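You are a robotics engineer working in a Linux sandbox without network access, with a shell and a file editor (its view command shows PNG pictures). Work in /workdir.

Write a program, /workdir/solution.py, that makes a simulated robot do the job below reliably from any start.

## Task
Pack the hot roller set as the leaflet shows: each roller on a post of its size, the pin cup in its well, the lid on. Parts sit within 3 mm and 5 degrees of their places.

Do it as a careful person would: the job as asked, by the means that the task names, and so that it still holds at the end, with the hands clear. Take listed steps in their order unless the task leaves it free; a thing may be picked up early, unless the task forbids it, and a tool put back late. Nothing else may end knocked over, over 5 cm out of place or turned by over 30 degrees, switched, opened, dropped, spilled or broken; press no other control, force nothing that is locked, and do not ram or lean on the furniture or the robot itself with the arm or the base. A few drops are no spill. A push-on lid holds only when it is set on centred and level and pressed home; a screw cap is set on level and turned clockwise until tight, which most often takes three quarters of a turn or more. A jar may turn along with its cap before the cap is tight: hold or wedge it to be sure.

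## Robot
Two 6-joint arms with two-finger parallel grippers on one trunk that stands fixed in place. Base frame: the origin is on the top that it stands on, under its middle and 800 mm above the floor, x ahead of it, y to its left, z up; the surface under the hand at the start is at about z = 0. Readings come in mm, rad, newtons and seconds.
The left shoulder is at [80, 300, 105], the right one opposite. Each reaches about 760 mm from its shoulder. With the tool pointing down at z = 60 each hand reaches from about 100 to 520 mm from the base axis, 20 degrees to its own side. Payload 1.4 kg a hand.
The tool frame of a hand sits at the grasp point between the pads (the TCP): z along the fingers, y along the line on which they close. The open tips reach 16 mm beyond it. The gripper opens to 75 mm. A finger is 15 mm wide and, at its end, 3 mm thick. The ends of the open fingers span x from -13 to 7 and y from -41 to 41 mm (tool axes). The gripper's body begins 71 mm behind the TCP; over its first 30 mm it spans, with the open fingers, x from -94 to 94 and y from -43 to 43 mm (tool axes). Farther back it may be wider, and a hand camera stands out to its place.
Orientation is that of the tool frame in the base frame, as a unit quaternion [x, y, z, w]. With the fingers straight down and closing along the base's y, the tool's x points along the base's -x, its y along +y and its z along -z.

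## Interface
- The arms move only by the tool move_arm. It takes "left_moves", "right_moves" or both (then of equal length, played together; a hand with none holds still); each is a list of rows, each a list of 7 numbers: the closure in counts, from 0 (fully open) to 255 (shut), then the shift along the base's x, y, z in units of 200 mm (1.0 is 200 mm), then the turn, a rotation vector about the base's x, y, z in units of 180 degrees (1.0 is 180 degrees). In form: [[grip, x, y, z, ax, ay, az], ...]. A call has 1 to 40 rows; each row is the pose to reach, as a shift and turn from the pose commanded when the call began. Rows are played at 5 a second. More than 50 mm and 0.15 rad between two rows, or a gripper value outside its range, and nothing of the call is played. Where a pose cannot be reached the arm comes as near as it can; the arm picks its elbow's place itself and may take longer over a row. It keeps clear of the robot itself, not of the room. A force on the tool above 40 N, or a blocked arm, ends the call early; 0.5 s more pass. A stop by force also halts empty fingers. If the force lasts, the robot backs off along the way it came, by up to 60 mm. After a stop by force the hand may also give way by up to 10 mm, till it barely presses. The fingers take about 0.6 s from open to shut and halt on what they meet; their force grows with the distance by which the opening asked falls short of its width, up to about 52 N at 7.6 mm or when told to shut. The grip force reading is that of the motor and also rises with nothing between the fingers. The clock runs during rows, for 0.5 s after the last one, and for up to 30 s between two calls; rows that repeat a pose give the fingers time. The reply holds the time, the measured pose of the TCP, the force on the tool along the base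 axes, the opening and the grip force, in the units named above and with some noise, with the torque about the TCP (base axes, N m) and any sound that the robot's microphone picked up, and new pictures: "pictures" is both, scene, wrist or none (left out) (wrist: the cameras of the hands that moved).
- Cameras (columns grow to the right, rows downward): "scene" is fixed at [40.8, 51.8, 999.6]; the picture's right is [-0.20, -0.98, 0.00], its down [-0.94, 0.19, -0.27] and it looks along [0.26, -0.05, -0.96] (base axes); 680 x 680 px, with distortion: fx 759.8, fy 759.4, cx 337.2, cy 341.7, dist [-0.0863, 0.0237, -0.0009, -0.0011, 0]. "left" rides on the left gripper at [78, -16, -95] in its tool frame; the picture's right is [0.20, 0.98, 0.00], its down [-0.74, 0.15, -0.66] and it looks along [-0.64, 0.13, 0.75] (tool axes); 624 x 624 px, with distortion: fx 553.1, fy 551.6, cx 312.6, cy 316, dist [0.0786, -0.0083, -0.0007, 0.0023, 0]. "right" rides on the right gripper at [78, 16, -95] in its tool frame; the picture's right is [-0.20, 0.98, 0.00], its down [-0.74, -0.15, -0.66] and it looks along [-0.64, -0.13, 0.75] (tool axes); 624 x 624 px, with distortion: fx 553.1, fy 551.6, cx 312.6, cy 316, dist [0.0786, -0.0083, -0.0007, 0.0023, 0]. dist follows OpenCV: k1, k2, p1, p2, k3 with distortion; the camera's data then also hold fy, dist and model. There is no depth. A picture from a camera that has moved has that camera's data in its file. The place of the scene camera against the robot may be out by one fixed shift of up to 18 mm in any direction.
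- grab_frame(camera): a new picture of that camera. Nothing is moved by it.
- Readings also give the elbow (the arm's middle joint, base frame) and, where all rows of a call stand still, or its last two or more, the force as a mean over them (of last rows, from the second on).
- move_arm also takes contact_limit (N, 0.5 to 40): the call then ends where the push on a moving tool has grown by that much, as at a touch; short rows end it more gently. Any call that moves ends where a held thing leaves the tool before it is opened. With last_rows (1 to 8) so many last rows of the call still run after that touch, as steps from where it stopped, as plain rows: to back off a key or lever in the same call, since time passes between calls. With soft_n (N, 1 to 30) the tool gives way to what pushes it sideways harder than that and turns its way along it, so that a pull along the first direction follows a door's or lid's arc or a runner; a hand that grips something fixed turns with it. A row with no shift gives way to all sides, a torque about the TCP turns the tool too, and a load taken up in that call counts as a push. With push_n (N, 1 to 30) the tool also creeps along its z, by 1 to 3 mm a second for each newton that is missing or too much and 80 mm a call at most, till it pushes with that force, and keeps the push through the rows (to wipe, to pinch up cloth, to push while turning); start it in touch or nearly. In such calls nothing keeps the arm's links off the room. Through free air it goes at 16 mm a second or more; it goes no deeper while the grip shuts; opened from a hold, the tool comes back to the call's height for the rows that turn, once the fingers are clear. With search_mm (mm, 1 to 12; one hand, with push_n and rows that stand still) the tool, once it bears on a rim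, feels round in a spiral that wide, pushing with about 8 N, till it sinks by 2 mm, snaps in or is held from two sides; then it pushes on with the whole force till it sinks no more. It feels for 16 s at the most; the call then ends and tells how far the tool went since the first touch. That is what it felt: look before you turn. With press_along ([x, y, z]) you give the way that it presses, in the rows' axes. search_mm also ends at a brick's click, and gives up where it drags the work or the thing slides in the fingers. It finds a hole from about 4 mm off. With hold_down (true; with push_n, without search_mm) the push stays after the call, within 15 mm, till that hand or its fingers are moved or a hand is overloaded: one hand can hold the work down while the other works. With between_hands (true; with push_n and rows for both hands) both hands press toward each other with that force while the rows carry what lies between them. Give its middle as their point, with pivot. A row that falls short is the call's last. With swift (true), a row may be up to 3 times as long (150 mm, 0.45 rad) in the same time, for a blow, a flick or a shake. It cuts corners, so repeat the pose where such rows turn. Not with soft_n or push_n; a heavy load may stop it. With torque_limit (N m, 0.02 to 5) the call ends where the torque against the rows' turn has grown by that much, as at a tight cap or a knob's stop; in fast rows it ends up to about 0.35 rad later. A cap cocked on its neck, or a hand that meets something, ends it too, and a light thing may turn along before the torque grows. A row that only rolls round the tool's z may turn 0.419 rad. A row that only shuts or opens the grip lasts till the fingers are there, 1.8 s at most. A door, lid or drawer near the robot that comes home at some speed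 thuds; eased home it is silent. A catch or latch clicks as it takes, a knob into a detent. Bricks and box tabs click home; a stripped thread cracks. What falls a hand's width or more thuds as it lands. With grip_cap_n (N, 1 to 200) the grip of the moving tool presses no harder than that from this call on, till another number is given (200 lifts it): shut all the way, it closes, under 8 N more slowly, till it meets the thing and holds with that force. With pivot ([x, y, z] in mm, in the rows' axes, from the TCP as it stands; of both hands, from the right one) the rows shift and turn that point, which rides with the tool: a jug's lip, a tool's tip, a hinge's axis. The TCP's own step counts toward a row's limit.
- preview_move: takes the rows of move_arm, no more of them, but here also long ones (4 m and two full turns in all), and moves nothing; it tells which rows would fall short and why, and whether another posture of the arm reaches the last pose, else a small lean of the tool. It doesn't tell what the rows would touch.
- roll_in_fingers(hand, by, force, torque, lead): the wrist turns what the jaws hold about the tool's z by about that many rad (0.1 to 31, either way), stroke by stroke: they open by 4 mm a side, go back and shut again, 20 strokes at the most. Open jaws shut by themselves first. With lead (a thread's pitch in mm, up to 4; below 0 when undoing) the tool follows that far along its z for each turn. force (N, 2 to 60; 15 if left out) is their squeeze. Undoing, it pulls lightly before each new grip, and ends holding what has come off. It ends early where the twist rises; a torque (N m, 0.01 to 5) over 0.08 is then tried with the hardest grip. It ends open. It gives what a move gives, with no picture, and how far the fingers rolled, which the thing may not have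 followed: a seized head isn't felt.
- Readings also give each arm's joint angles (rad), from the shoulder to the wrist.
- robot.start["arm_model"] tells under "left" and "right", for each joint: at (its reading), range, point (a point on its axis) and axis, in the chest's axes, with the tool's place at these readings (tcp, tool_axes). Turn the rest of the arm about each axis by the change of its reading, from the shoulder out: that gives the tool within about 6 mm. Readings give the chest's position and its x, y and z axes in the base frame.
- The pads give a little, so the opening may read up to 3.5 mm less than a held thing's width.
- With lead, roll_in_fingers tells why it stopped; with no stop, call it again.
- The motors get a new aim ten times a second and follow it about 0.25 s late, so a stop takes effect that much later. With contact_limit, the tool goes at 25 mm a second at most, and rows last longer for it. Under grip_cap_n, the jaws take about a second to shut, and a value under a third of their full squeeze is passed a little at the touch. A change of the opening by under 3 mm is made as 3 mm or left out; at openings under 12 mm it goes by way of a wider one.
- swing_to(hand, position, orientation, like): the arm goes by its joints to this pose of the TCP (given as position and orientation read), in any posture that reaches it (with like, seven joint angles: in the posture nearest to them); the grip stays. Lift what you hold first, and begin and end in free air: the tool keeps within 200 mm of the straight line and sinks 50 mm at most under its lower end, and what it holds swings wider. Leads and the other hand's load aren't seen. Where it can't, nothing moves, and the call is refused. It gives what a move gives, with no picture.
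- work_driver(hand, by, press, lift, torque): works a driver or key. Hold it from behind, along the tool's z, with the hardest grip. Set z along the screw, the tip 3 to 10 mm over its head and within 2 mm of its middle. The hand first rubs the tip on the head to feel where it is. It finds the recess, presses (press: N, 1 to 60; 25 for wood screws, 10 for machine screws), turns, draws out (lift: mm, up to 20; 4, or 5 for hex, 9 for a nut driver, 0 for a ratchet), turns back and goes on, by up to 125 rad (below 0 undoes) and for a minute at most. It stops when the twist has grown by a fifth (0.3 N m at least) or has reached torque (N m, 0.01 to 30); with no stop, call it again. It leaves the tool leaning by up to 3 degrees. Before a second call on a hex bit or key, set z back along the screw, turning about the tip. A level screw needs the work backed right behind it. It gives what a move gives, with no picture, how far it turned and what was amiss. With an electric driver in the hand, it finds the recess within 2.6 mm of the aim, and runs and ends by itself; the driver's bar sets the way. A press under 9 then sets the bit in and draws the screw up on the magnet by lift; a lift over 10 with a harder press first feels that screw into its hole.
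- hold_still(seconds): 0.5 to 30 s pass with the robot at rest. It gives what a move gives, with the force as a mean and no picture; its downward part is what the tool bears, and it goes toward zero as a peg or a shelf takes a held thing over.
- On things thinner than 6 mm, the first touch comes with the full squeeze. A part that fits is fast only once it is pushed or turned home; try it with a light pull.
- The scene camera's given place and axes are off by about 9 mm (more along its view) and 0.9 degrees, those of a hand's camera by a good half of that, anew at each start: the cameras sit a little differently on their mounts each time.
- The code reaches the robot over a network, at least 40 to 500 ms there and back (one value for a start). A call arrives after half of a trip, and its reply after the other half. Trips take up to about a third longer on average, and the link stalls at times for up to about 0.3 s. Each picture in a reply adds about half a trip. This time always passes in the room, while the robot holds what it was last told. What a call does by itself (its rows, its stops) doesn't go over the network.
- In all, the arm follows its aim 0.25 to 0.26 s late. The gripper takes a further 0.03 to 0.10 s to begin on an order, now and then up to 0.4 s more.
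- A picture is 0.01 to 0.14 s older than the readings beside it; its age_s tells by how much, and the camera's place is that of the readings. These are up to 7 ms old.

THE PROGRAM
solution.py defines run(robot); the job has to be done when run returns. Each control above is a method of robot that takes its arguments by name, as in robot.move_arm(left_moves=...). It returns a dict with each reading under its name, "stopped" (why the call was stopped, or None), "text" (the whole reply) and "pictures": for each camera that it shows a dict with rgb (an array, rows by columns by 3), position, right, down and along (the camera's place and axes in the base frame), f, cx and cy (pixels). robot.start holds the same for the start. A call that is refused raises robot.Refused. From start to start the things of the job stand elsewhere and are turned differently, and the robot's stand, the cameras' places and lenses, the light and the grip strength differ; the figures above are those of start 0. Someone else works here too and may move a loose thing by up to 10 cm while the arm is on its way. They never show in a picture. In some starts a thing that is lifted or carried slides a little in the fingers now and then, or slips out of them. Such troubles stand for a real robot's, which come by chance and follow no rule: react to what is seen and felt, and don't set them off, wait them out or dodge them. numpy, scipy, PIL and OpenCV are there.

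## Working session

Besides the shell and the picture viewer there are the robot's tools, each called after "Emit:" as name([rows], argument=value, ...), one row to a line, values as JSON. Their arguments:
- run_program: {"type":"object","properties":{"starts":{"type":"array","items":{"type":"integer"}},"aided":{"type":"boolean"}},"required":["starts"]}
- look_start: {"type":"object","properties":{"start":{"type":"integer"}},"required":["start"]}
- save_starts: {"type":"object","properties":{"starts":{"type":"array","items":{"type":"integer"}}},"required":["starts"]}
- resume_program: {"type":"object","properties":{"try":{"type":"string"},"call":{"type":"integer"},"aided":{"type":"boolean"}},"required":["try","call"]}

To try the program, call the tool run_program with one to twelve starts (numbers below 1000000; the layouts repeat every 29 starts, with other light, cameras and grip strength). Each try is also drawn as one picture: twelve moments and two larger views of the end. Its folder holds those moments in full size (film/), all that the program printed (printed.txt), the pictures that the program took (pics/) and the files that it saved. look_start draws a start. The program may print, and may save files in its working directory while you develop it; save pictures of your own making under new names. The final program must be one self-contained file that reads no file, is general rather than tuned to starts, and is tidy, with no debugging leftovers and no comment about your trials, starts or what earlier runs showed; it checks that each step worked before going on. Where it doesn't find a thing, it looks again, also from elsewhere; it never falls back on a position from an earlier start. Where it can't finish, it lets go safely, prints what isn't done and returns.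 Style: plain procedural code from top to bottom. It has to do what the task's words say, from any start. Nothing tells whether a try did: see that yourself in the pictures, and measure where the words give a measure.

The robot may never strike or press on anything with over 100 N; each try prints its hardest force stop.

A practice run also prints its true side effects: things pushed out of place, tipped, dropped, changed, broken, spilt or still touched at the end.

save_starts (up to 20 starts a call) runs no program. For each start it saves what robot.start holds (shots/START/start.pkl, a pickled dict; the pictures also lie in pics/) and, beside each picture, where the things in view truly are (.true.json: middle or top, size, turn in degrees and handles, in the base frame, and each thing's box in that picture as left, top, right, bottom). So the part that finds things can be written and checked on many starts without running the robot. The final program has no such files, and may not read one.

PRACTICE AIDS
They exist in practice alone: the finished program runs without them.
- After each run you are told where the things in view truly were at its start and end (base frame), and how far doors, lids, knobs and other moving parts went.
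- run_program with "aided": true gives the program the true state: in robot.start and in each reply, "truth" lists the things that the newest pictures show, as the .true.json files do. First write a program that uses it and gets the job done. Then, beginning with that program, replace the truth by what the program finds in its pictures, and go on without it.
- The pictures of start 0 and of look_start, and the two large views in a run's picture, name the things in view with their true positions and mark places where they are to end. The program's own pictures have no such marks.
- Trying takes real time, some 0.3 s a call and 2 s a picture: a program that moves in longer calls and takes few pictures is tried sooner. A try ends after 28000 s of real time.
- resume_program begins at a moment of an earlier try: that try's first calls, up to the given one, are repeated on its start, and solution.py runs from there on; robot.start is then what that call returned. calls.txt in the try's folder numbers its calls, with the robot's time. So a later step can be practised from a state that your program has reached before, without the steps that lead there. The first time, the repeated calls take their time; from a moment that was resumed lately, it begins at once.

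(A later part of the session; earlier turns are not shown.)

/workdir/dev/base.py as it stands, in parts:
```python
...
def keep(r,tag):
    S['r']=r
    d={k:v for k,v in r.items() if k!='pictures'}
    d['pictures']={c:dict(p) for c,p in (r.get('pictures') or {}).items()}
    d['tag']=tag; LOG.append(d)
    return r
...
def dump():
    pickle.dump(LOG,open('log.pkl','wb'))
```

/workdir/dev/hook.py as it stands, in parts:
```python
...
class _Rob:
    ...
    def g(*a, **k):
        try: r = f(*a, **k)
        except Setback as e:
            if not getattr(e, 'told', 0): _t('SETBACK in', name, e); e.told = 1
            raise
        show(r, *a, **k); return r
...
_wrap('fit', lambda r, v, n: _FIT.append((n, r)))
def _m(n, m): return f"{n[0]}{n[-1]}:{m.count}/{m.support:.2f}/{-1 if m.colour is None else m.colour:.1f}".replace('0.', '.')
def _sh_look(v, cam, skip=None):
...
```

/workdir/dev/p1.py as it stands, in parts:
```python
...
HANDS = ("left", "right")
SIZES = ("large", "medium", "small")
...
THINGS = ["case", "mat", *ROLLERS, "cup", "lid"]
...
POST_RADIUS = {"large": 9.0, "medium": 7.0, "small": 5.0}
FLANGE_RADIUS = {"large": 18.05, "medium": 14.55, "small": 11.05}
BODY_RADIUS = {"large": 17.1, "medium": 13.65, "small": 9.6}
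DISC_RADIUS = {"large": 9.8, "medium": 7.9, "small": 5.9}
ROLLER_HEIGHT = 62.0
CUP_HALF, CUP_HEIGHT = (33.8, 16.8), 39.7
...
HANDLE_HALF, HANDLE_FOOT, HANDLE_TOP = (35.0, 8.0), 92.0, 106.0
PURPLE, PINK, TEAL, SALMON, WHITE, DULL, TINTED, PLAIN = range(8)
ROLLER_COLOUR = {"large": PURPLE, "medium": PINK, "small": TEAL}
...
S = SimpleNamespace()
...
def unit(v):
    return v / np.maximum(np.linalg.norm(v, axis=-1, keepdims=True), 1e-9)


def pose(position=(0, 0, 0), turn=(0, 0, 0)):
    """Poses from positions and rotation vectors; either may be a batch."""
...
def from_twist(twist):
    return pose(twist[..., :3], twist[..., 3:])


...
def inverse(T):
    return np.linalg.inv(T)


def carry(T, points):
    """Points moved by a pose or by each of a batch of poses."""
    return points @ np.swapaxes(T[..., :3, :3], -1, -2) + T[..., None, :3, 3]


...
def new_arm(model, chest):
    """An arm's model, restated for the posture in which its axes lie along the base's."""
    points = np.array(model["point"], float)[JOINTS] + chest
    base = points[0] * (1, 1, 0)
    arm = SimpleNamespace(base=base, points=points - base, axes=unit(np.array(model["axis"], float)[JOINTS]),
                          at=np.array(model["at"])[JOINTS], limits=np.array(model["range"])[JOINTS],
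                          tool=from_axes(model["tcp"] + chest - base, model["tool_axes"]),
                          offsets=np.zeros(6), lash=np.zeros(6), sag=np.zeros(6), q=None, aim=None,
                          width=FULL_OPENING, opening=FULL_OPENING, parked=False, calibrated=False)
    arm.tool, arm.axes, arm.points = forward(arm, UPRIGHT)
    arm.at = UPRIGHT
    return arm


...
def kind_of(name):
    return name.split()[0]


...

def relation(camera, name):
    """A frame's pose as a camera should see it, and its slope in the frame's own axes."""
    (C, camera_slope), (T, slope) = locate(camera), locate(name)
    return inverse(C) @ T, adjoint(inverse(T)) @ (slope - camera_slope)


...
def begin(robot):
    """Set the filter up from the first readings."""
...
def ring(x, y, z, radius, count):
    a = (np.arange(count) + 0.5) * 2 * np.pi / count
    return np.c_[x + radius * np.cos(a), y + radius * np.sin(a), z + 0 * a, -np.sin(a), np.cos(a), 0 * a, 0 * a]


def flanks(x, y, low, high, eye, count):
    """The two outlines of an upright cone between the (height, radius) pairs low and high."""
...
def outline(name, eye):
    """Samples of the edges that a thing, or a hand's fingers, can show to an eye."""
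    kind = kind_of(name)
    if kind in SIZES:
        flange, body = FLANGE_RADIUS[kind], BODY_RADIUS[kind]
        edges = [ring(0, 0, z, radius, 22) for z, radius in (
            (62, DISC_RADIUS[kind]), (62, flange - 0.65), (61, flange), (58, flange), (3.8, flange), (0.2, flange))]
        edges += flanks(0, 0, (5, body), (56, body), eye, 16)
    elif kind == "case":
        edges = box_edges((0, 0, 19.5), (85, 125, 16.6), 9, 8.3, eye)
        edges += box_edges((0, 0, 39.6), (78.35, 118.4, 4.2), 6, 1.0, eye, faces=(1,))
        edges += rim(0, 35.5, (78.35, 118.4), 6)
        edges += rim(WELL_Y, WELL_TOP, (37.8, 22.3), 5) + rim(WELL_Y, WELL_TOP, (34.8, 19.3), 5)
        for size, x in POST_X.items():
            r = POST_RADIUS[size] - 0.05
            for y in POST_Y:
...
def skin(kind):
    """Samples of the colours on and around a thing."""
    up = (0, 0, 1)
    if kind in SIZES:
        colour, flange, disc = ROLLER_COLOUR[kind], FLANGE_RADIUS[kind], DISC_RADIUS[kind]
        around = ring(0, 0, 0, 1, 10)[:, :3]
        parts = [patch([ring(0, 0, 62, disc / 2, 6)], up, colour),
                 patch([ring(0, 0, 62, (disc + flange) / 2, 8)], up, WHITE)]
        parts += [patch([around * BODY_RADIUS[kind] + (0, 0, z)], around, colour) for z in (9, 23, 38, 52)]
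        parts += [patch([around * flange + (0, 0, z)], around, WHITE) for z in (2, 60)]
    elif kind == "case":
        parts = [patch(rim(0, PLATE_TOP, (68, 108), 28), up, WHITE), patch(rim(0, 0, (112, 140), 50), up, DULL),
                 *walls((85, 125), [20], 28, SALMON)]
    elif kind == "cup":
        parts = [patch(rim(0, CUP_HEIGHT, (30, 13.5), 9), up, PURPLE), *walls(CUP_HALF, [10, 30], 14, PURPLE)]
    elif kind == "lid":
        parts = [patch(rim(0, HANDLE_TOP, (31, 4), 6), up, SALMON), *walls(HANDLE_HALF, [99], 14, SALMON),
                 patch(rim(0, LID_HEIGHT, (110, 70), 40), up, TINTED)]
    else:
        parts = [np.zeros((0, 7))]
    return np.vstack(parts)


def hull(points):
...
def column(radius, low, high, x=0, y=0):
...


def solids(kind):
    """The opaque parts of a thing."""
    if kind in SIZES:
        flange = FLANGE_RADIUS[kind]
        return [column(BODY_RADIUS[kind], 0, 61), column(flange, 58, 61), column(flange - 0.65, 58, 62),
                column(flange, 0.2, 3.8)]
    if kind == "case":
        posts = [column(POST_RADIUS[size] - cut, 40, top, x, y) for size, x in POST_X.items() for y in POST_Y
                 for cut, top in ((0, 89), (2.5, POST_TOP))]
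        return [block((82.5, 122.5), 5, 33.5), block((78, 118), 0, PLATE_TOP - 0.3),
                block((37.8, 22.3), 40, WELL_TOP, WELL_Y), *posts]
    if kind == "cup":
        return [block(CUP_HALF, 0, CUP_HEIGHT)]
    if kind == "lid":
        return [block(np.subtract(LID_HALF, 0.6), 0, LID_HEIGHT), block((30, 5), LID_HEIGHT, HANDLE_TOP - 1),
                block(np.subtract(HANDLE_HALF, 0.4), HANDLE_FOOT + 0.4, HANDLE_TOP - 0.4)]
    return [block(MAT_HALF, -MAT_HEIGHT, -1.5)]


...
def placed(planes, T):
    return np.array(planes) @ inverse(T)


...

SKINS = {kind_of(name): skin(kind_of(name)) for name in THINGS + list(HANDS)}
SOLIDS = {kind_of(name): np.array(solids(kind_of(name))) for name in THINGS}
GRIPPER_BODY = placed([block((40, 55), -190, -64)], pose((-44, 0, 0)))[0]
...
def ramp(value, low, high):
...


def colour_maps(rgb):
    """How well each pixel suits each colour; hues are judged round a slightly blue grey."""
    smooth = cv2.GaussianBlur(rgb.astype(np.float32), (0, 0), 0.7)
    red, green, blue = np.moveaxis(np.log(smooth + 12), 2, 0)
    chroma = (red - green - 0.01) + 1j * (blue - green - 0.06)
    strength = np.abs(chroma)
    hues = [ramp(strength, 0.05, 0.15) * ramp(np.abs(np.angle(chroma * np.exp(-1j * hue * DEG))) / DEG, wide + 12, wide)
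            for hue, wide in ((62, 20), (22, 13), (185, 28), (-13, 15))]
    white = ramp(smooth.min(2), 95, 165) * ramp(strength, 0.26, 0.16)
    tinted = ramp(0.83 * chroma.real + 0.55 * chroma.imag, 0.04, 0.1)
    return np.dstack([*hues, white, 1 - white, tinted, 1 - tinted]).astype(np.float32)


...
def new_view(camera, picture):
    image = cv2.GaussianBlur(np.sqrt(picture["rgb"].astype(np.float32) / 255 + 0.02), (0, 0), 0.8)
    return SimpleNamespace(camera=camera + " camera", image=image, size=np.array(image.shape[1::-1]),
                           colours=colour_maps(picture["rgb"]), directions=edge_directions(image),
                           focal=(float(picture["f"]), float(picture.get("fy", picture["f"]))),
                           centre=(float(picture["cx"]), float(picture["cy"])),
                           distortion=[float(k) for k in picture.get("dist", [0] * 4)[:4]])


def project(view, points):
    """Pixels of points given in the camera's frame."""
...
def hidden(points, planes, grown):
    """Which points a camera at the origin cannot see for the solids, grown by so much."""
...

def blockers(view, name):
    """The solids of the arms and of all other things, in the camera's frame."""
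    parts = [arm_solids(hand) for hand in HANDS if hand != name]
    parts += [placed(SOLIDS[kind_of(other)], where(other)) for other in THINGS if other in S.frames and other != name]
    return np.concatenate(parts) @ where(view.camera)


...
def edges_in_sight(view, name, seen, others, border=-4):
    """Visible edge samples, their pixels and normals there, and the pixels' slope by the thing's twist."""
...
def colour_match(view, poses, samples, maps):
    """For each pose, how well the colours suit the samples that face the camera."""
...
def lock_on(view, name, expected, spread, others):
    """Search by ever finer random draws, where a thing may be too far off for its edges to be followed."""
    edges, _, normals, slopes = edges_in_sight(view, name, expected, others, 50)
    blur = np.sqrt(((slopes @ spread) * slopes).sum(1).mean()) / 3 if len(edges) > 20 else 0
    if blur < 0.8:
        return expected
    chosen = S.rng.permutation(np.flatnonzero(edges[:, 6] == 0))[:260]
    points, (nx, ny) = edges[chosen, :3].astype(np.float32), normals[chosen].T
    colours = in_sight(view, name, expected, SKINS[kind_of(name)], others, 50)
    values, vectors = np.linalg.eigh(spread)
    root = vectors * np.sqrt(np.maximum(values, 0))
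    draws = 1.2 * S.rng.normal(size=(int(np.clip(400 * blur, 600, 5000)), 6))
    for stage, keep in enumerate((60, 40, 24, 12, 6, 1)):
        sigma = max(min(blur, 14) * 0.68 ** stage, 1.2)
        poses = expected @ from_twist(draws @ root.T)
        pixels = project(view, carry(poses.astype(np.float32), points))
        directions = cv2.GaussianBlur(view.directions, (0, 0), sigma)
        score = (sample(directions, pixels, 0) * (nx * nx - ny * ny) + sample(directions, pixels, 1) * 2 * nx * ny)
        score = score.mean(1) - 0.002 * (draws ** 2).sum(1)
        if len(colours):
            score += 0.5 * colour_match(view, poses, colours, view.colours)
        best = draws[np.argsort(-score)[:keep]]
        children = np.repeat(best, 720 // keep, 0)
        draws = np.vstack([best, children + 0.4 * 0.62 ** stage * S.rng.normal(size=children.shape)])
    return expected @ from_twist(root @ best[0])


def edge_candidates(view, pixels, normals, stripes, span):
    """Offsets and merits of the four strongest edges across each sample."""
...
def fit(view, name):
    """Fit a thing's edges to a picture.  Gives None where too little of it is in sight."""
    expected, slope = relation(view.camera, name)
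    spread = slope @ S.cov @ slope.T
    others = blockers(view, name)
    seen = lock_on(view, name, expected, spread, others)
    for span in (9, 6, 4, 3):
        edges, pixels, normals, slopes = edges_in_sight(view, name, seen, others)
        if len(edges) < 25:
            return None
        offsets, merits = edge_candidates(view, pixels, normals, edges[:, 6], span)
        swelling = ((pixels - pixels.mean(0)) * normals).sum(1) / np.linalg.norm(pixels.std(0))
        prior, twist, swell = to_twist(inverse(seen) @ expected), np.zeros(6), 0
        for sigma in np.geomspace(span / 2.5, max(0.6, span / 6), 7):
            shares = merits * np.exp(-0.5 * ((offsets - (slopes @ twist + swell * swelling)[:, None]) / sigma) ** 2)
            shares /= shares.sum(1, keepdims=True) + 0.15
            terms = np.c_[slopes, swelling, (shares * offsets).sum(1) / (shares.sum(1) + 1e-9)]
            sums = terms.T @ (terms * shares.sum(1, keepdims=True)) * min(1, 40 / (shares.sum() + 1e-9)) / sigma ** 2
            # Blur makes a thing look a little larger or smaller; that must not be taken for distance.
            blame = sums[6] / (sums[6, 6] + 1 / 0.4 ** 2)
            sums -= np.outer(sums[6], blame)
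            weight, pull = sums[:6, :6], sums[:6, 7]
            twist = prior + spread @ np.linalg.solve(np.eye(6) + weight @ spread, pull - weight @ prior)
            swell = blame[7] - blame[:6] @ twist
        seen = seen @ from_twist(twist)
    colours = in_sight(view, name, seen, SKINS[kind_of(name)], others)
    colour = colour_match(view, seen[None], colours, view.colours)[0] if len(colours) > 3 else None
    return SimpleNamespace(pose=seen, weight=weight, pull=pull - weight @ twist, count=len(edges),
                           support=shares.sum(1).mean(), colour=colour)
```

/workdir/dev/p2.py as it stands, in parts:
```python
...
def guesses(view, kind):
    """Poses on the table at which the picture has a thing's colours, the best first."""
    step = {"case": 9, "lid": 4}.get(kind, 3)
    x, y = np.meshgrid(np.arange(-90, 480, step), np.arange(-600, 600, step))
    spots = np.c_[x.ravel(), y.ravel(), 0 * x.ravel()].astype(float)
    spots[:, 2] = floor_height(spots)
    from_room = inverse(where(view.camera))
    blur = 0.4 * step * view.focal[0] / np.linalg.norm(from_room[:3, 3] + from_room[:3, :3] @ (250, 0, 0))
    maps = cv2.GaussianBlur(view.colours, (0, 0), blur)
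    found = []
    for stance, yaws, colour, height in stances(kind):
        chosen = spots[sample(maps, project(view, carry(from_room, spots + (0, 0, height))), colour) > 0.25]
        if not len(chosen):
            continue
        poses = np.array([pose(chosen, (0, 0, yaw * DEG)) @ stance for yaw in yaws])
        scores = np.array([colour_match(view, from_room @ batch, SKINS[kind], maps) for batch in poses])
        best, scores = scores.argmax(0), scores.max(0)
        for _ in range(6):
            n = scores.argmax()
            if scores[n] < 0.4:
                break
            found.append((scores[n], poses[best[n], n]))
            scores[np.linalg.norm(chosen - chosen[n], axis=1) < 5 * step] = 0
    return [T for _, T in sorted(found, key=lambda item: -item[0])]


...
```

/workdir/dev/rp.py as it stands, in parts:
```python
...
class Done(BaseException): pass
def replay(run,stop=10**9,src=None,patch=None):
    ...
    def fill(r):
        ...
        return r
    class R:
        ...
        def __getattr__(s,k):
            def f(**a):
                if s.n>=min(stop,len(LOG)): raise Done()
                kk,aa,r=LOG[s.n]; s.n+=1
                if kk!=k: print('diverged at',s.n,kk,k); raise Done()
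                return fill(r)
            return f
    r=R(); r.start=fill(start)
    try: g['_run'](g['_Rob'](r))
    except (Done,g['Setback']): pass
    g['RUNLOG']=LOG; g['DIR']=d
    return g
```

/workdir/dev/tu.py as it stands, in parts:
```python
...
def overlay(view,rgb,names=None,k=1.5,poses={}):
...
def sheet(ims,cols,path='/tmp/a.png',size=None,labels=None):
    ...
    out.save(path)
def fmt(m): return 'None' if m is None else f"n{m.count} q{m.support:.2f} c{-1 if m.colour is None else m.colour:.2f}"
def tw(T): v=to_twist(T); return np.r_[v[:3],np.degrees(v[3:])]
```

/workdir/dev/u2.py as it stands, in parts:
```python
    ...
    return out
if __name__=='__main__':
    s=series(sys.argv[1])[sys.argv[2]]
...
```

View /tmp/a.png

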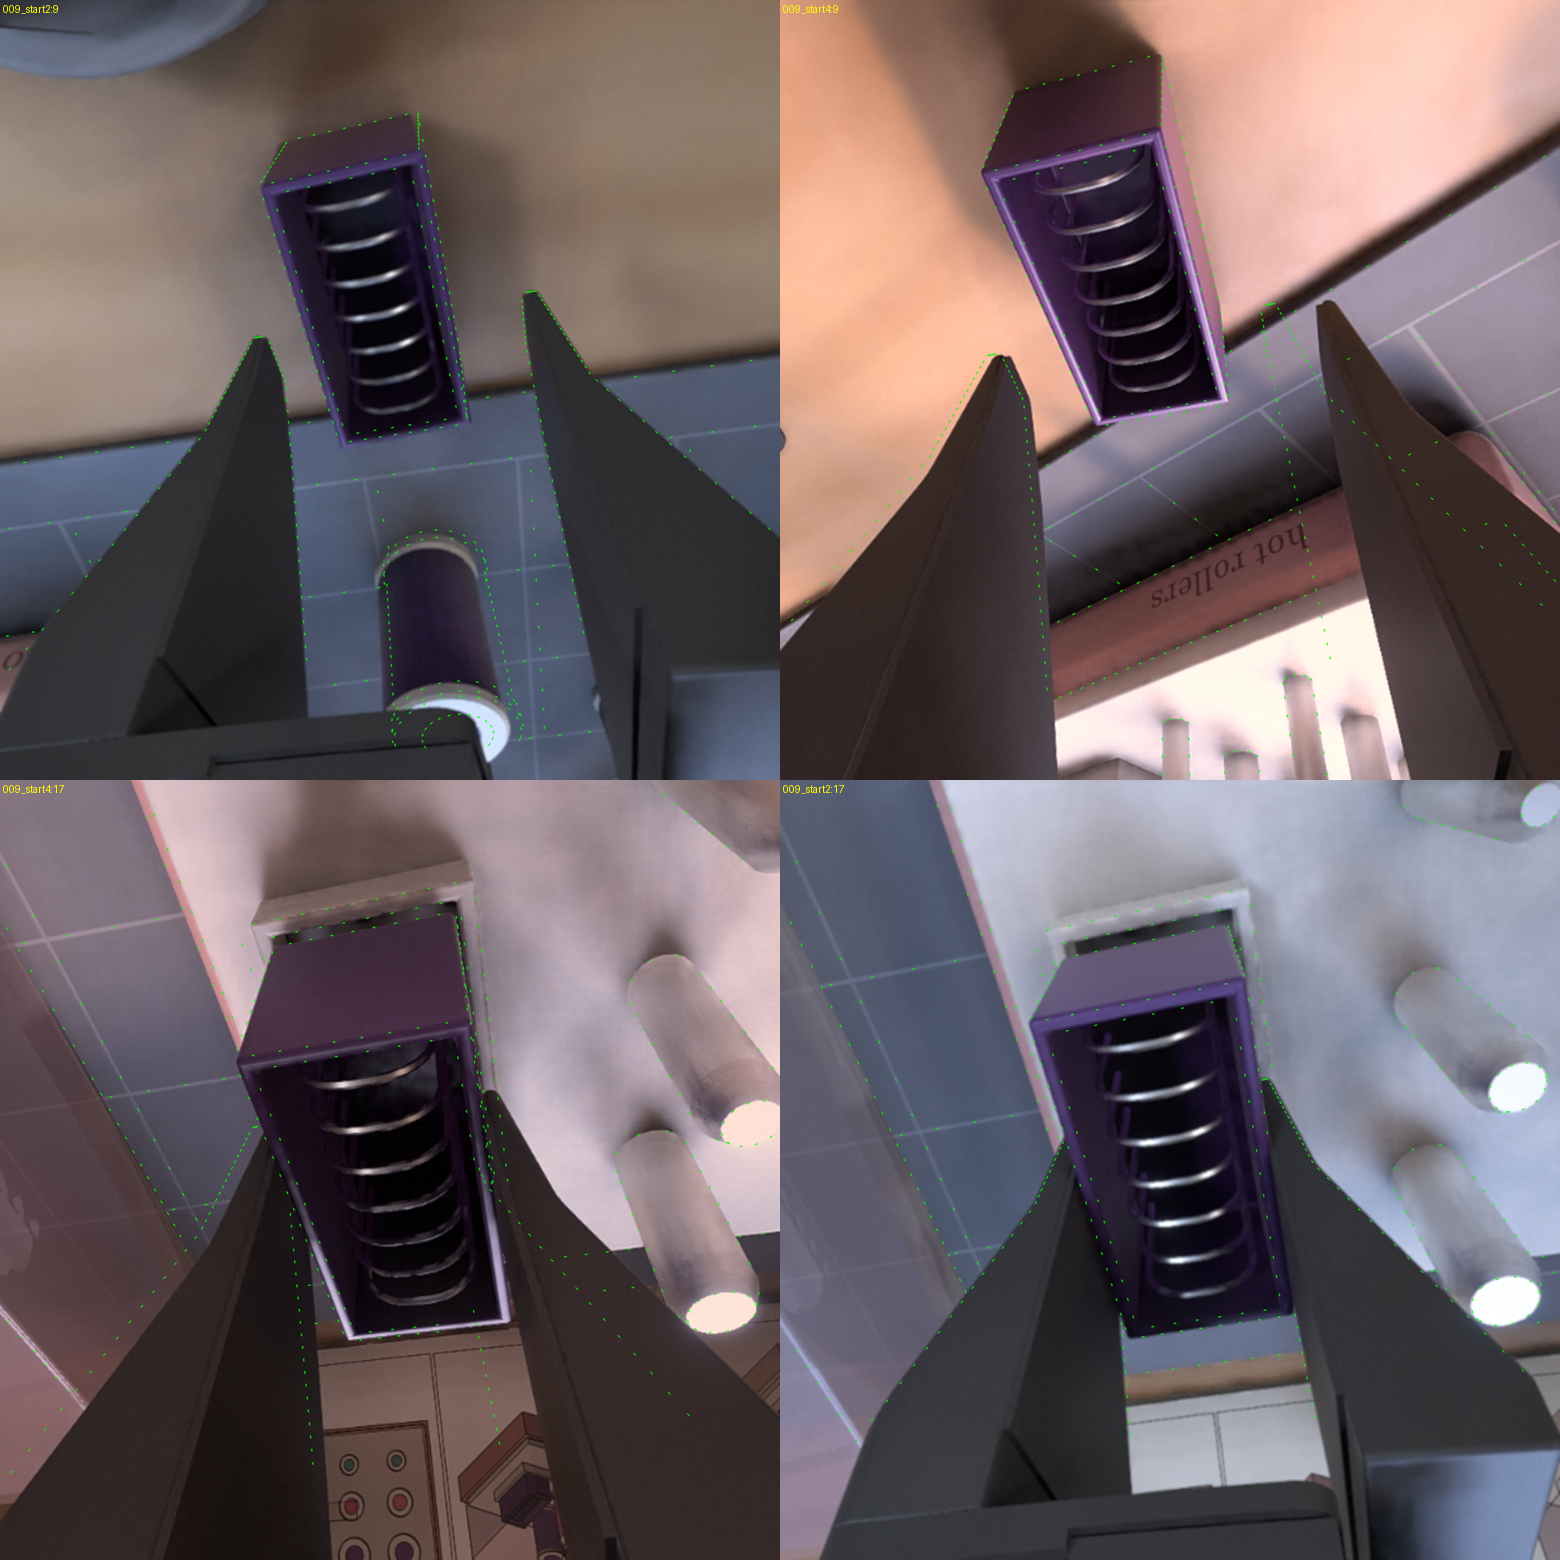

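```bash
cd /workdir/dev; grep "follow.*\(left\|right\) \[" ../runs/007_start0/trace.txt | awk '{print $1,$3,$5,$7,$8}' | tr '\n' ';'; cat > u5.py <<'E'
from rp import *
ims=[]
def patch(g):
    f=g['follow']
    def follow(view,name,*al):
        r=f(view,name,*al)
        if al and g['S'].frames[name].parent in g['HANDS']:
            KEEP.append((name,view,g['LAST'][1]['rgb'],g['relation'](view.camera,name)[0],g['blockers'](view,name)))
        return r
    g['follow']=follow
KEEP=[]
for run in sys.argv[1:]: g=replay(run,patch=patch)
from types import SimpleNamespace
pickle.dump([(n,dict(camera=v.camera,focal=v.focal,centre=v.centre,distortion=v.distortion),rgb,T,b) for n,v,rgb,T,b in KEEP],open('held.pkl','wb')); print(len(KEEP))
E
python3 u5.py 007_start0 007_start2; cat > u6.py <<'E'
import pickle
exec(open('p1.py').read()); exec(open('tu.py').read())
H=pickle.load(open('held.pkl','rb'))
def mkview(d,rgb): return new_view(d['camera'].split()[0],dict(rgb=rgb,f=d['focal'][0],fy=d['focal'][1],cx=d['centre'][0],cy=d['centre'][1],dist=d['distortion']))
if __name__=='__main__':
  ims=[]
  for i in (4,8,14,-1):
    n,d,rgb,T,b=H[i]; v=mkview(d,rgb); e,uv,nr,_=edges_in_sight(v,n,T,b)
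    for z in (2,60):
        c=project(v,carry(T,np.array([[0,0,z]])))[0].astype(int); r=85; k=4.5
        crop=cv2.resize(rgb[c[1]-r:c[1]+r,c[0]-r:c[0]+r],None,fx=k,fy=k,interpolation=cv2.INTER_CUBIC)
        crop=(255*(crop/255.)**0.7).astype(np.uint8)
        for u in uv: cv2.circle(crop,tuple(((u-c+r+.5)*k).astype(int)),2,(0,255,0),-1)
        ims.append(crop)
  sheet(ims[::2]+ims[1::2],4,size=480)
E
python3 u6.py && echo ok
```

```text
[18] large 2 l2:113/.68/.3 left;[25] large 2 l2:112/.69/.3 left;[45] large 3 l3:110/.74/.5 left;[48] large 3 l3:110/.72/.5 left;[82] large 1 l1:117/.71/.7 right;[84] large 1 l1:117/.72/.7 right;[104] medium 3 m3:102/.56/.6 left;[111] medium 3 m3:101/.61/.7 left;[137] medium 1 m1:115/.72/.7 right;[140] medium 1 m1:115/.72/.8 right;[168] medium 2 m2:112/.56/.7 right;[171] medium 2 m2:109/.58/.7 right;[195] small 3 s3:103/.62/.7 left;[197] small 3 s3:104/.62/.6 left;[218] small 2 s2:105/.57/.7 left;[221] small 2 s2:106/.58/.7 left;diverged at 171 grab_frame move_arm
21
ok
```

View /tmp/a.png

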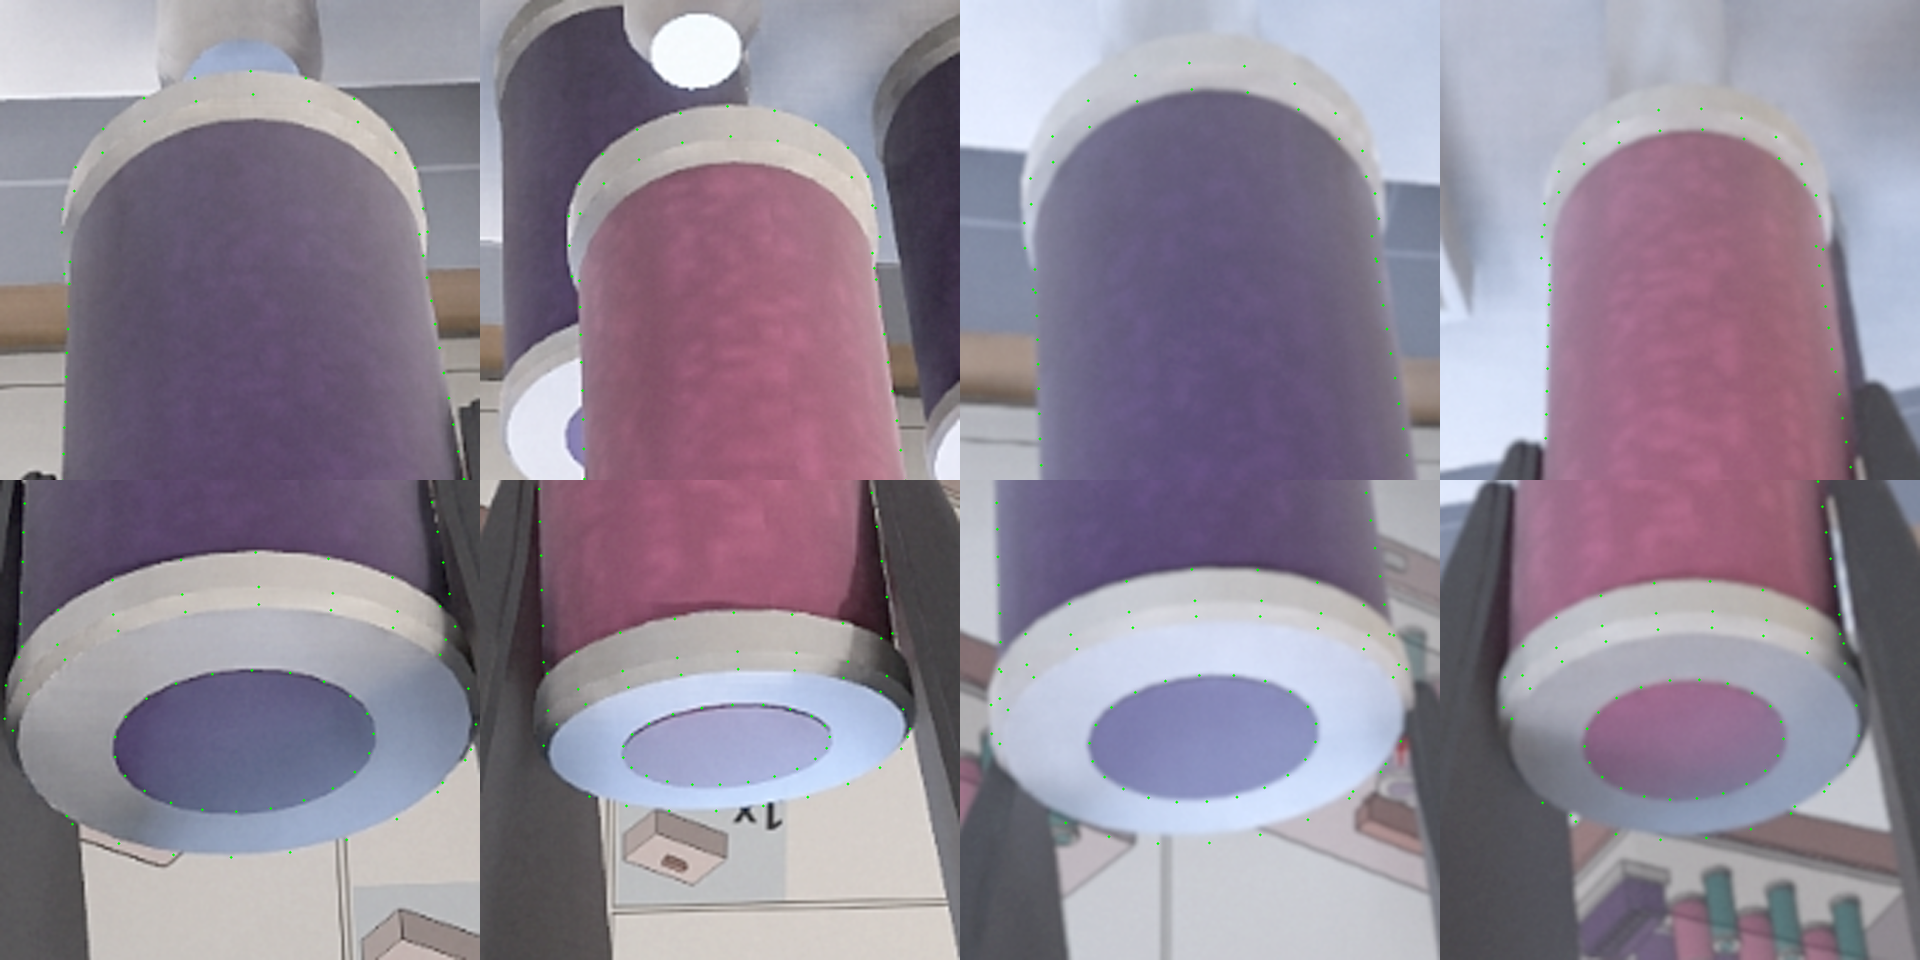

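```bash
cd /workdir/dev; python3 - <<'E'
s=open('rp.py').read()
s=s.replace("""                kk,aa,r=LOG[s.n]; s.n+=1
                if kk!=k: print('diverged at',s.n,kk,k); raise Done()
""","""                kk,aa,r=LOG[s.n]
                if kk=='grab_frame' and k!=kk: return fill(next(x[2] for x in LOG[s.n::-1] if x[0]!='grab_frame'))
                while k=='grab_frame' and kk!=k:
                    g['take_readings'](r); s.n+=1
                    if s.n>=min(stop,len(LOG)): raise Done()
                    kk,aa,r=LOG[s.n]
                s.n+=1
                if k=='grab_frame' and aa!=a: print('diverged at',s.n,aa,a); raise Done()
""")
open('rp.py','w').write(s)
s=open('u5.py').read()
s=s.replace("if al and g['S'].frames[name].parent in g['HANDS']:","if al and view.camera!='scene camera' and (r or g['S'].frames[name].parent in g['HANDS']):")
s=s.replace("KEEP.append((name,view,","KEEP.append((name,SimpleNamespace(camera=view.camera,focal=view.focal,centre=view.centre,distortion=view.distortion),").replace("from types import SimpleNamespace\n","").replace("ims=[]","from types import SimpleNamespace")
open('u5.py','w').write(s)
E
python3 u5.py 007_start0 007_start2; cat > u7.py <<'E'
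from u6 import *
import u6,sys
from scipy.optimize import least_squares
H=[h for h in H if 'roller' in h[0]]
V=[mkview(h[1],h[2]) for h in H]; T=[h[3] for h in H]
for v in V: v.colours=v.directions=None
# per size: disc, top, flange, body; shared: zch, zf, zj, zb1, zdisc
P=np.array([9.8,17.4,18.05,17.1, 7.9,13.9,14.55,13.65, 5.9,10.4,11.05,10.1, 61,58,5.0,3.8,62.0])
def model(P,k,eye):
    d,t,f,b=P[4*SIZES.index(k):][:4]; zch,zf,zj,zb,zd=P[12:]
    e=[ring(0,0,z,r,30) for z,r in ((zd,d),(62,t),(zch,f),(zf,f),(zj,b),(zb,f),(0.2,f))]+flanks(0,0,(6,b),(56,b),eye,16)
    return np.vstack(e),np.concatenate([np.full(len(x),min(i,7)) for i,x in enumerate(e)])
def visible(i,P):
    k=kind_of(H[i][0]); d,t,f,b=P[4*SIZES.index(k):][:4]; e,lab=model(P,k,inverse(T[i])[:3,3]); pts=carry(T[i],e[:,:3]); uv=project(V[i],pts)
    sol=[column(b,0,61),column(f,P[13],P[12]),column(t,58,61.7),column(f,.2,P[15])]
    return ~hidden(pts,H[i][4],.3)&~hidden(pts,placed(sol,T[i]),-.15)&((uv>5)&(uv<V[i].size-5)).all(1)
for it,(span,sig,free) in enumerate([(9,3,0),(9,2,0),(7,1.5,0),(5,1.2,1),(4,1,1),(4,.8,1),(3,.7,1),(3,.7,1)]):
    A=np.eye(len(P))*(1 if free else 1e6); Bv=np.zeros(len(P)); keep=[]; stats=[]
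    for i,h in enumerate(H):
        k=kind_of(h[0]); eye=inverse(T[i])[:3,3]; ok=visible(i,P); e,lab=model(P,k,eye); e=e[ok]; lab=lab[ok]
        pr=lambda T_,e_: project(V[i],carry(T_,e_[:,:3])); uv=pr(T[i],e); tg=pr(T[i],e[:,:3]+.1*e[:,3:6])-uv; nr=unit(tg[:,::-1]*(1,-1))
        st=np.repeat([.05,.0005],3); J=((project(V[i],carry(T[i]@from_twist(np.diag(st)),e[:,:3]))-uv)*nr).sum(2).T/st
        K=np.array([((pr(T[i],model(P+.02*u,k,eye)[0][ok])-uv)*nr).sum(1)/.02 for u in np.eye(len(P))]).T
        off,mer=edge_candidates(V[i],uv,nr,e[:,6],span); sh=mer*np.exp(-.5*(off/sig)**2); sh/=sh.sum(1,keepdims=True)+.15; w=sh.sum(1); r=(sh*off).sum(1)/(w+1e-9)
        JJ=J.T@(J*w[:,None])+np.diag([.3,.3,.3,300,300,1e6]); JK=J.T@(K*w[:,None]); Jr=J.T@(w*r); iJ=np.linalg.inv(JJ)
        A+=K.T@(K*w[:,None])-JK.T@iJ@JK; Bv+=K.T@(w*r)-JK.T@iJ@Jr; keep.append((iJ,JK,Jr)); stats.append(np.c_[lab,w,np.full(len(w),i)])
    dP=np.linalg.solve(A,Bv); P=P+dP
    for i,(iJ,JK,Jr) in enumerate(keep): T[i]=T[i]@from_twist(iJ@(Jr-JK@dP))
    s=np.vstack(stats); print(P,'\n   support',np.array([s[s[:,0]==l,1].mean() for l in range(8)]))
print(np.array([s[s[:,2]==i,1].mean() for i in range(len(H))]))
print(np.array([np.linalg.norm((T[i]-H[i][3])[:3,3]) for i in range(len(H))]))
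E
python3 u7.py
```

```text
52
[ 9.8  17.4  18.05 17.1   7.9  13.9  14.55 13.65  5.9  10.4  11.05 10.1  61.   58.    5.    3.8  62.  ] 
   support [0.87 0.87 0.86 0.88 0.86 0.87 0.87 0.89]
[ 9.8  17.4  18.05 17.1   7.9  13.9  14.55 13.65  5.9  10.4  11.05 10.1  61.   58.    5.    3.8  62.  ] 
   support [0.87 0.84 0.84 0.87 0.79 0.84 0.84 0.87]
[ 9.8  17.4  18.05 17.1   7.9  13.9  14.55 13.65  5.9  10.4  11.05 10.1  61.   58.    5.    3.8  62.  ] 
   support [0.86 0.81 0.82 0.86 0.74 0.81 0.8  0.85]
[ 9.91 17.13 18.07 17.09  8.02 13.6  14.55 13.65  6.05 10.08 11.07 10.07 61.03 57.89  6.06  4.06 62.08] 
   support [0.86 0.78 0.81 0.85 0.68 0.78 0.77 0.83]
[ 9.88 16.97 18.05 17.08  8.01 13.47 14.55 13.64  6.    9.93 11.03 10.06 61.1  57.97  6.27  4.13 62.1 ] 
   support [0.86 0.81 0.79 0.86 0.78 0.76 0.77 0.82]
[ 9.86 16.9  18.02 17.07  8.01 13.42 14.54 13.63  5.98  9.87 11.01 10.06 61.13 58.01  6.33  4.15 62.1 ] 
   support [0.86 0.8  0.77 0.85 0.76 0.74 0.75 0.78]
[ 9.84 16.86 18.   17.06  8.   13.4  14.53 13.62  5.97  9.86 11.01 10.07 61.15 58.03  6.36  4.16 62.11] 
   support [0.86 0.78 0.76 0.84 0.74 0.72 0.74 0.76]
[ 9.84 16.84 17.99 17.05  8.   13.39 14.53 13.61  5.97  9.85 11.   10.07 61.15 58.03  6.37  4.17 62.11] 
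   support [0.86 0.78 0.76 0.84 0.74 0.72 0.74 0.76]
[0.79 0.78 0.78 0.8  0.81 0.78 0.78 0.8  0.8  0.81 0.82 0.79 0.82 0.62 0.69 0.77 0.82 0.8  0.79 0.81 0.82 0.81 0.82 0.81 0.79 0.81 0.79 0.81 0.81 0.78 0.79 0.82 0.8  0.78 0.78 0.78 0.76
 0.77 0.63 0.65 0.8  0.75 0.83 0.8  0.77 0.82 0.8  0.81 0.78 0.78 0.67 0.64]
[0.48 0.36 0.28 0.19 0.4  0.31 0.36 0.27 0.34 0.35 0.31 0.53 0.45 0.48 0.39 2.02 0.13 0.51 0.36 0.44 0.22 0.44 0.47 0.13 1.37 0.34 0.5  0.31 1.48 0.38 0.21 0.66 0.65 0.65 0.51 0.39 0.34
 1.02 0.95 0.46 0.67 0.18 0.23 0.31 0.37 0.38 0.67 0.41 0.38 0.17 0.57 0.66]
```

```bash
cd /workdir/dev; python3 - <<'E'
s=open('p1.py').read()
s=s.replace('''FLANGE_RADIUS = {"large": 18.05, "medium": 14.55, "small": 11.05}
BODY_RADIUS = {"large": 17.1, "medium": 13.65, "small": 9.6}
DISC_RADIUS = {"large": 9.8, "medium": 7.9, "small": 5.9}
''','''FLANGE_RADIUS = {"large": 18.0, "medium": 14.5, "small": 11.0}
BODY_RADIUS = {size: radius - 0.92 for size, radius in FLANGE_RADIUS.items()}
DISC_RADIUS = {"large": 9.85, "medium": 8.0, "small": 6.0}
''')
s=s.replace('''            (62, DISC_RADIUS[kind]), (62, flange - 0.65), (61, flange), (58, flange), (3.8, flange), (0.2, flange))]
        edges += flanks(0, 0, (5, body), (56, body), eye, 16)''','''            (62.1, DISC_RADIUS[kind]), (62, flange - 1.15), (61.1, flange), (58, flange), (6.35, body),
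            (4.15, flange), (0.2, flange))]
        edges += flanks(0, 0, (7, body), (56, body), eye, 16)''')
s=s.replace('''column(flange - 0.65, 58, 62),
                column(flange, 0.2, 3.8)]''','''column(flange - 1.15, 58, 62),
                column(flange, 0.2, 4.1)]''')
s=s.replace("for z in (9, 23, 38, 52)]","for z in (11, 24, 38, 51)]")
s=s.replace('''    chosen = S.rng.permutation(np.flatnonzero(edges[:, 6] == 0))[:260]
''','''    lines_unique = 3 * blur * np.median(carry(expected, edges[:, :3])[:, 2]) / view.focal[0] < 10
    chosen = S.rng.permutation(np.flatnonzero((edges[:, 6] == 0) | lines_unique))[:260]
''')
s=s.replace('''    return SimpleNamespace(pose=seen, weight=weight, pull=pull - weight @ twist, count=len(edges),
                           support=shares.sum(1).mean(), colour=colour)''','''    borne, asked = normals.T @ (normals * shares.sum(1, keepdims=True)), normals.T @ normals
    weakest = np.linalg.eigvals(np.linalg.solve(asked + 2 * np.eye(2), borne + np.eye(2))).real.min()
    return SimpleNamespace(pose=seen, weight=weight, pull=pull - weight @ twist, count=len(edges),
                           support=shares.sum(1).mean(), weakest=weakest, colour=colour)''')
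s=s.replace("parked=False, calibrated=False)","parked=False,\n                          fingers_seen=False, calibrated=False, barred=[])")
open('p1.py','w').write(s)
s=open('hook.py').read()
s=s.replace("{m.support:.2f}/","{m.support:.2f}/{m.weakest:.2f}/"); open('hook.py','w').write(s)
s=open('tu.py').read()
s=s.replace("q{m.support:.2f} ","q{m.support:.2f} w{m.weakest:.2f} "); open('tu.py','w').write(s)
E
cat > u8.py <<'E'
exec(open('p1.py').read()); exec(open('p2.py').read()); exec(open('tu.py').read())
for i in range(40):
    s=pickle.load(open(f'../shots/{i}/start.pkl','rb')); begin(SimpleNamespace(start=s)); o=[]
    for h in HANDS:
        v=new_view(h,s['pictures'][h]); ms=[fit(v,h) for _ in range(3)]
        o.append(' '.join(f'{m.support:.2f}' for m in ms)+' d'+str(np.round([np.linalg.norm((m.pose-ms[0].pose)[:3,3]) for m in ms[1:]],1)))
    if min(float(x) for y in o for x in y.split()[:3])<0.72: print(i,o)
E
python3 u8.py
```

```text
4 ['0.81 0.81 0.81 d[0. 0.]', '0.58 0.57 0.57 d[0.  0.1]']
24 ['0.54 0.54 0.55 d[0. 0.]', '0.80 0.80 0.80 d[0. 0.]']
27 ['0.82 0.82 0.82 d[0. 0.]', '0.37 0.36 0.38 d[ 1.3 17.9]']
```

```bash
cd /workdir/dev; cat > u8.py <<'E'
exec(open('p1.py').read()); exec(open('p2.py').read()); exec(open('tu.py').read())
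ims=[]
for i,h in ((4,'right'),(24,'left'),(27,'right')):
    s=pickle.load(open(f'../shots/{i}/start.pkl','rb')); begin(SimpleNamespace(start=s))
    v=new_view(h,s['pictures'][h]); m=fit(v,h); print(fmt(m),tw(m.pose@inverse(relation(v.camera,h)[0])))
    ims+=[overlay(v,s['pictures'][h]['rgb'],[h]),overlay(v,s['pictures'][h]['rgb'],[h],poses={h:m.pose})]
sheet(ims[::2]+ims[1::2],3,size=560)
E
python3 u8.py
```

```text
n122 q0.55 w0.46 c-1.00 [-8.    4.63  2.13  0.13  0.19 -0.51]
n123 q0.54 w0.41 c-1.00 [ 2.4   0.91  3.95  0.32 -0.37  0.8 ]
n129 q0.38 w0.20 c-1.00 [-7.67  1.   15.79  0.23 -0.34  0.23]
```

View /tmp/a.png

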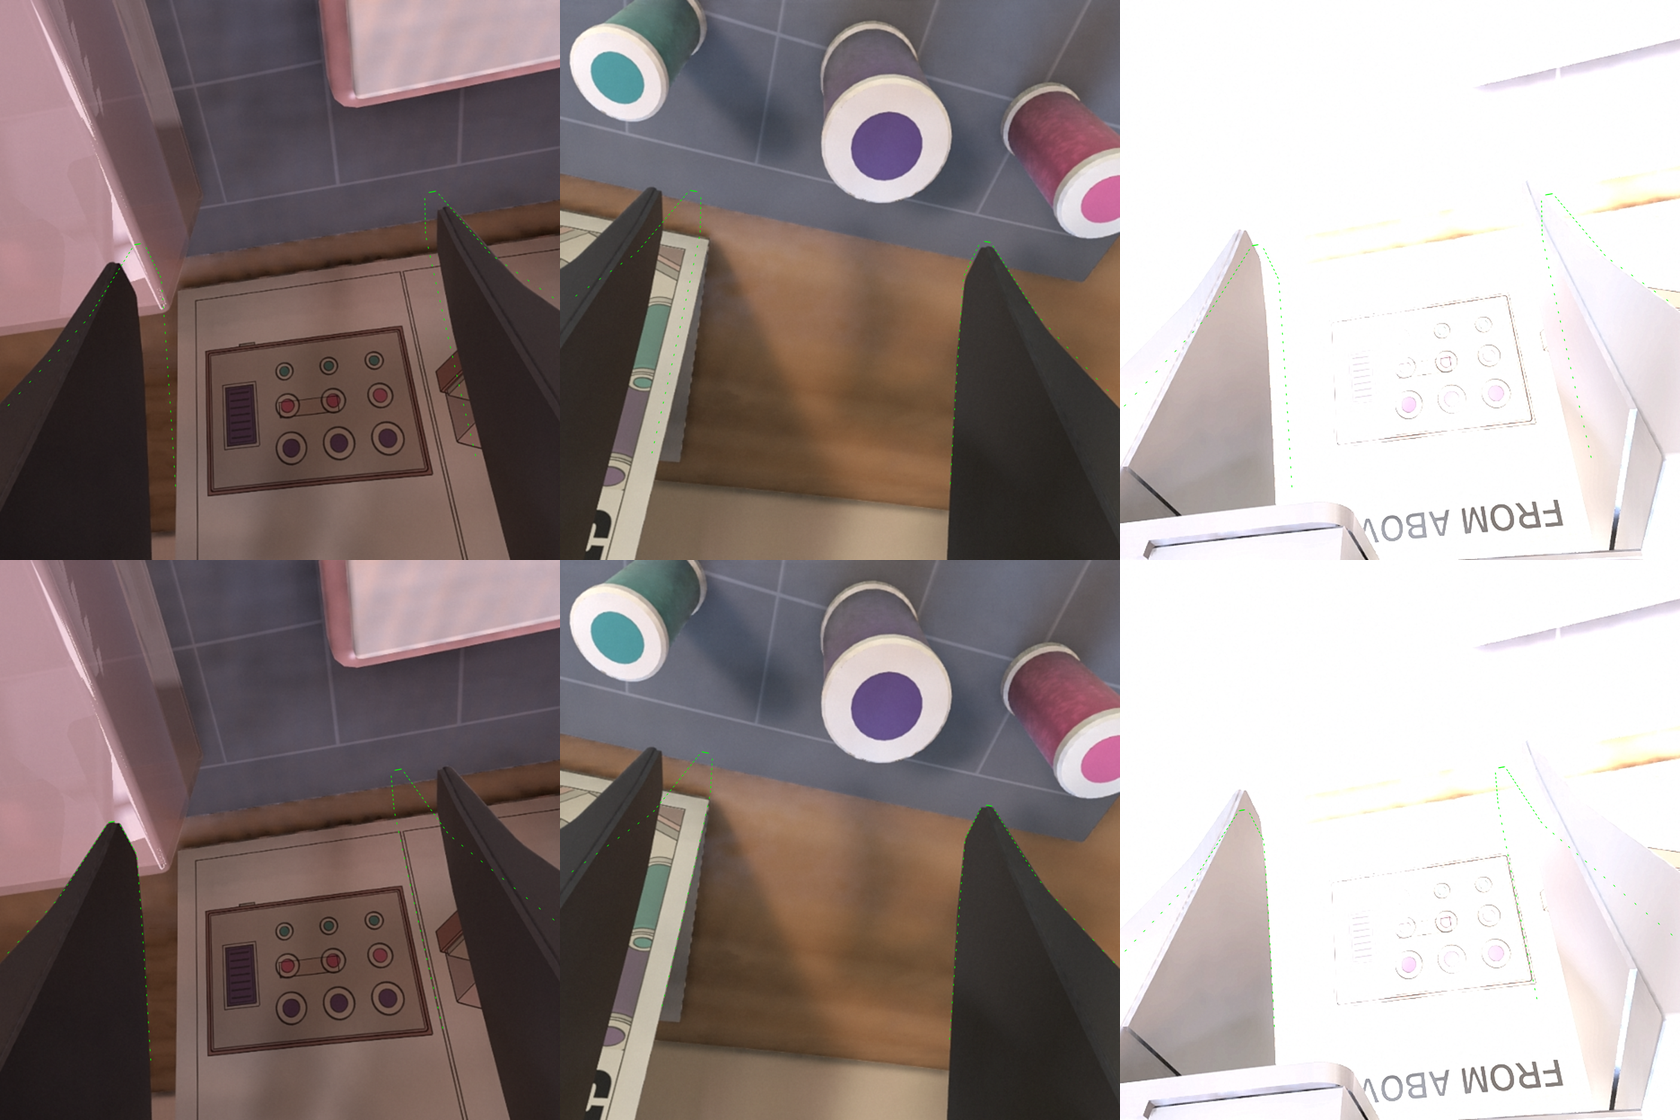

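```bash
cd /workdir/dev; python3 - <<'E'
s=open('p1.py').read()
s=s.replace("PURPLE, PINK, TEAL, SALMON, WHITE, DULL, TINTED, PLAIN = range(8)","PURPLE, PINK, TEAL, SALMON, WHITE, DULL, TINTED, DARK, LIGHT = range(9)")
s=s.replace("    return np.dstack([*hues, white, 1 - white, tinted, 1 - tinted]).astype(np.float32)","    dark = ramp(smooth.max(2), 100, 55)\n    return np.dstack([*hues, white, 1 - white, tinted, dark, 1 - dark]).astype(np.float32)")
s=s.replace('''    else:
        parts = [np.zeros((0, 7))]
    return np.vstack(parts)
''','''    elif kind in HANDS:
        w = S.arms[kind].width / 2
        parts = [patch([(7.7, side * (w + y), z) for side in (1, -1) for z in (8, 0, -8, -16)], (1, 0, -1), colour)
                 for y, colour in ((1.5, DARK), (10, LIGHT))]
        parts += [patch([(-5 - z, side * (w - y), 13 - 1.15 * z) for side in (1, -1) for z in (3, 9, 15, 21)],
                        (1, 0, -1), colour) for y, colour in ((-2, DARK), (3, LIGHT))]
    else:
        parts = [np.zeros((0, 7))]
    return np.vstack(parts)
''')
s=s.replace('''SKINS = {kind_of(name): skin(kind_of(name)) for name in THINGS + list(HANDS)}
''','').replace("SKINS[kind_of(name)]","skin(kind_of(name))")
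open('p1.py','w').write(s)
s=open('p2.py').read()
s=s.replace('''        scores = np.array([colour_match(view, from_room @ batch, SKINS[kind], maps) for batch in poses])''','''        scores = np.array([colour_match(view, from_room @ batch, skin(kind), maps) for batch in poses])''')
open('p2.py','w').write(s)
E
cat > u8.py <<'E'
exec(open('p1.py').read()); exec(open('p2.py').read()); exec(open('tu.py').read())
D=[];X=[]
for i in range(40):
    s=pickle.load(open(f'../shots/{i}/start.pkl','rb')); begin(SimpleNamespace(start=s)); o=[]
    for h in HANDS:
        v=new_view(h,s['pictures'][h]); ms=[fit(v,h) for _ in range(2)]
        o.append(' '.join(f'{m.support:.2f}' for m in ms)); D.append(tw(ms[0].pose@inverse(relation(v.camera,h)[0])))
    X.append([(np.median(s['pictures'][c]['rgb']),(s['pictures'][c]['rgb'].min(2)>245).mean()) for c in ('left','right','scene')])
    if min(float(x) for y in o for x in y.split()[:3])<0.72: print(i,o)
print(np.std(D,0),np.abs(D).max(0)); X=np.array(X)
print(X[:,:,0].T.astype(int)); print((100*X[:,:,1].T).astype(int))
E
python3 u8.py
```

```text
27 ['0.82 0.82', '0.38 0.38']
[3.28 2.95 6.49 0.29 0.26 0.3 ] [ 8.3   8.19 17.58  0.79  0.73  0.89]
[[ 99  94 107 137  86  94 103 109  93  92  93  95 105 105 136 123  90  84 115  78 109  75 115 102  97 127  84 132 106 103  90  98  91 145 111  88 112  97  86  80]
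 [128 101 116 122  82  99 122 145 102 132 117 100 127 131 120 111 114  84 124 103 110  89 130 126 112 122 133 255 102 127  96 112  93 119 114 115 120 130 106  97]
 [112 122 113 148  97 118 136 125 135 122 130 108 143 134 138 120 121 108 131 120 135 119 148 124 187 133 124 159 127 137 125 113 115 134 131 145 133 115 117 138]]
[[ 0  0  0  0  0  0  0  0  0  0  0  0  0  0  0  0  0  0  0  0  0  0  1  0  0  0  0  0  0  0  0  0  0  0  0  0  0  0  0  0]
 [ 0  0  0  0  0  0  0  3  0  0  0  0  3  0  0  0  0  0  4  0  0  0  0  0  0  0  0 78  0  1  0  2  0  0  0  0  0  3  0  0]
 [ 1  3  0  0  0  1  3  4  3  4  2  1  4  0  0  3  0  0  2  6  1  1  0  2 13  4  0  4  2  3  3  4  0  2  3  4  1  3  2  3]]
```

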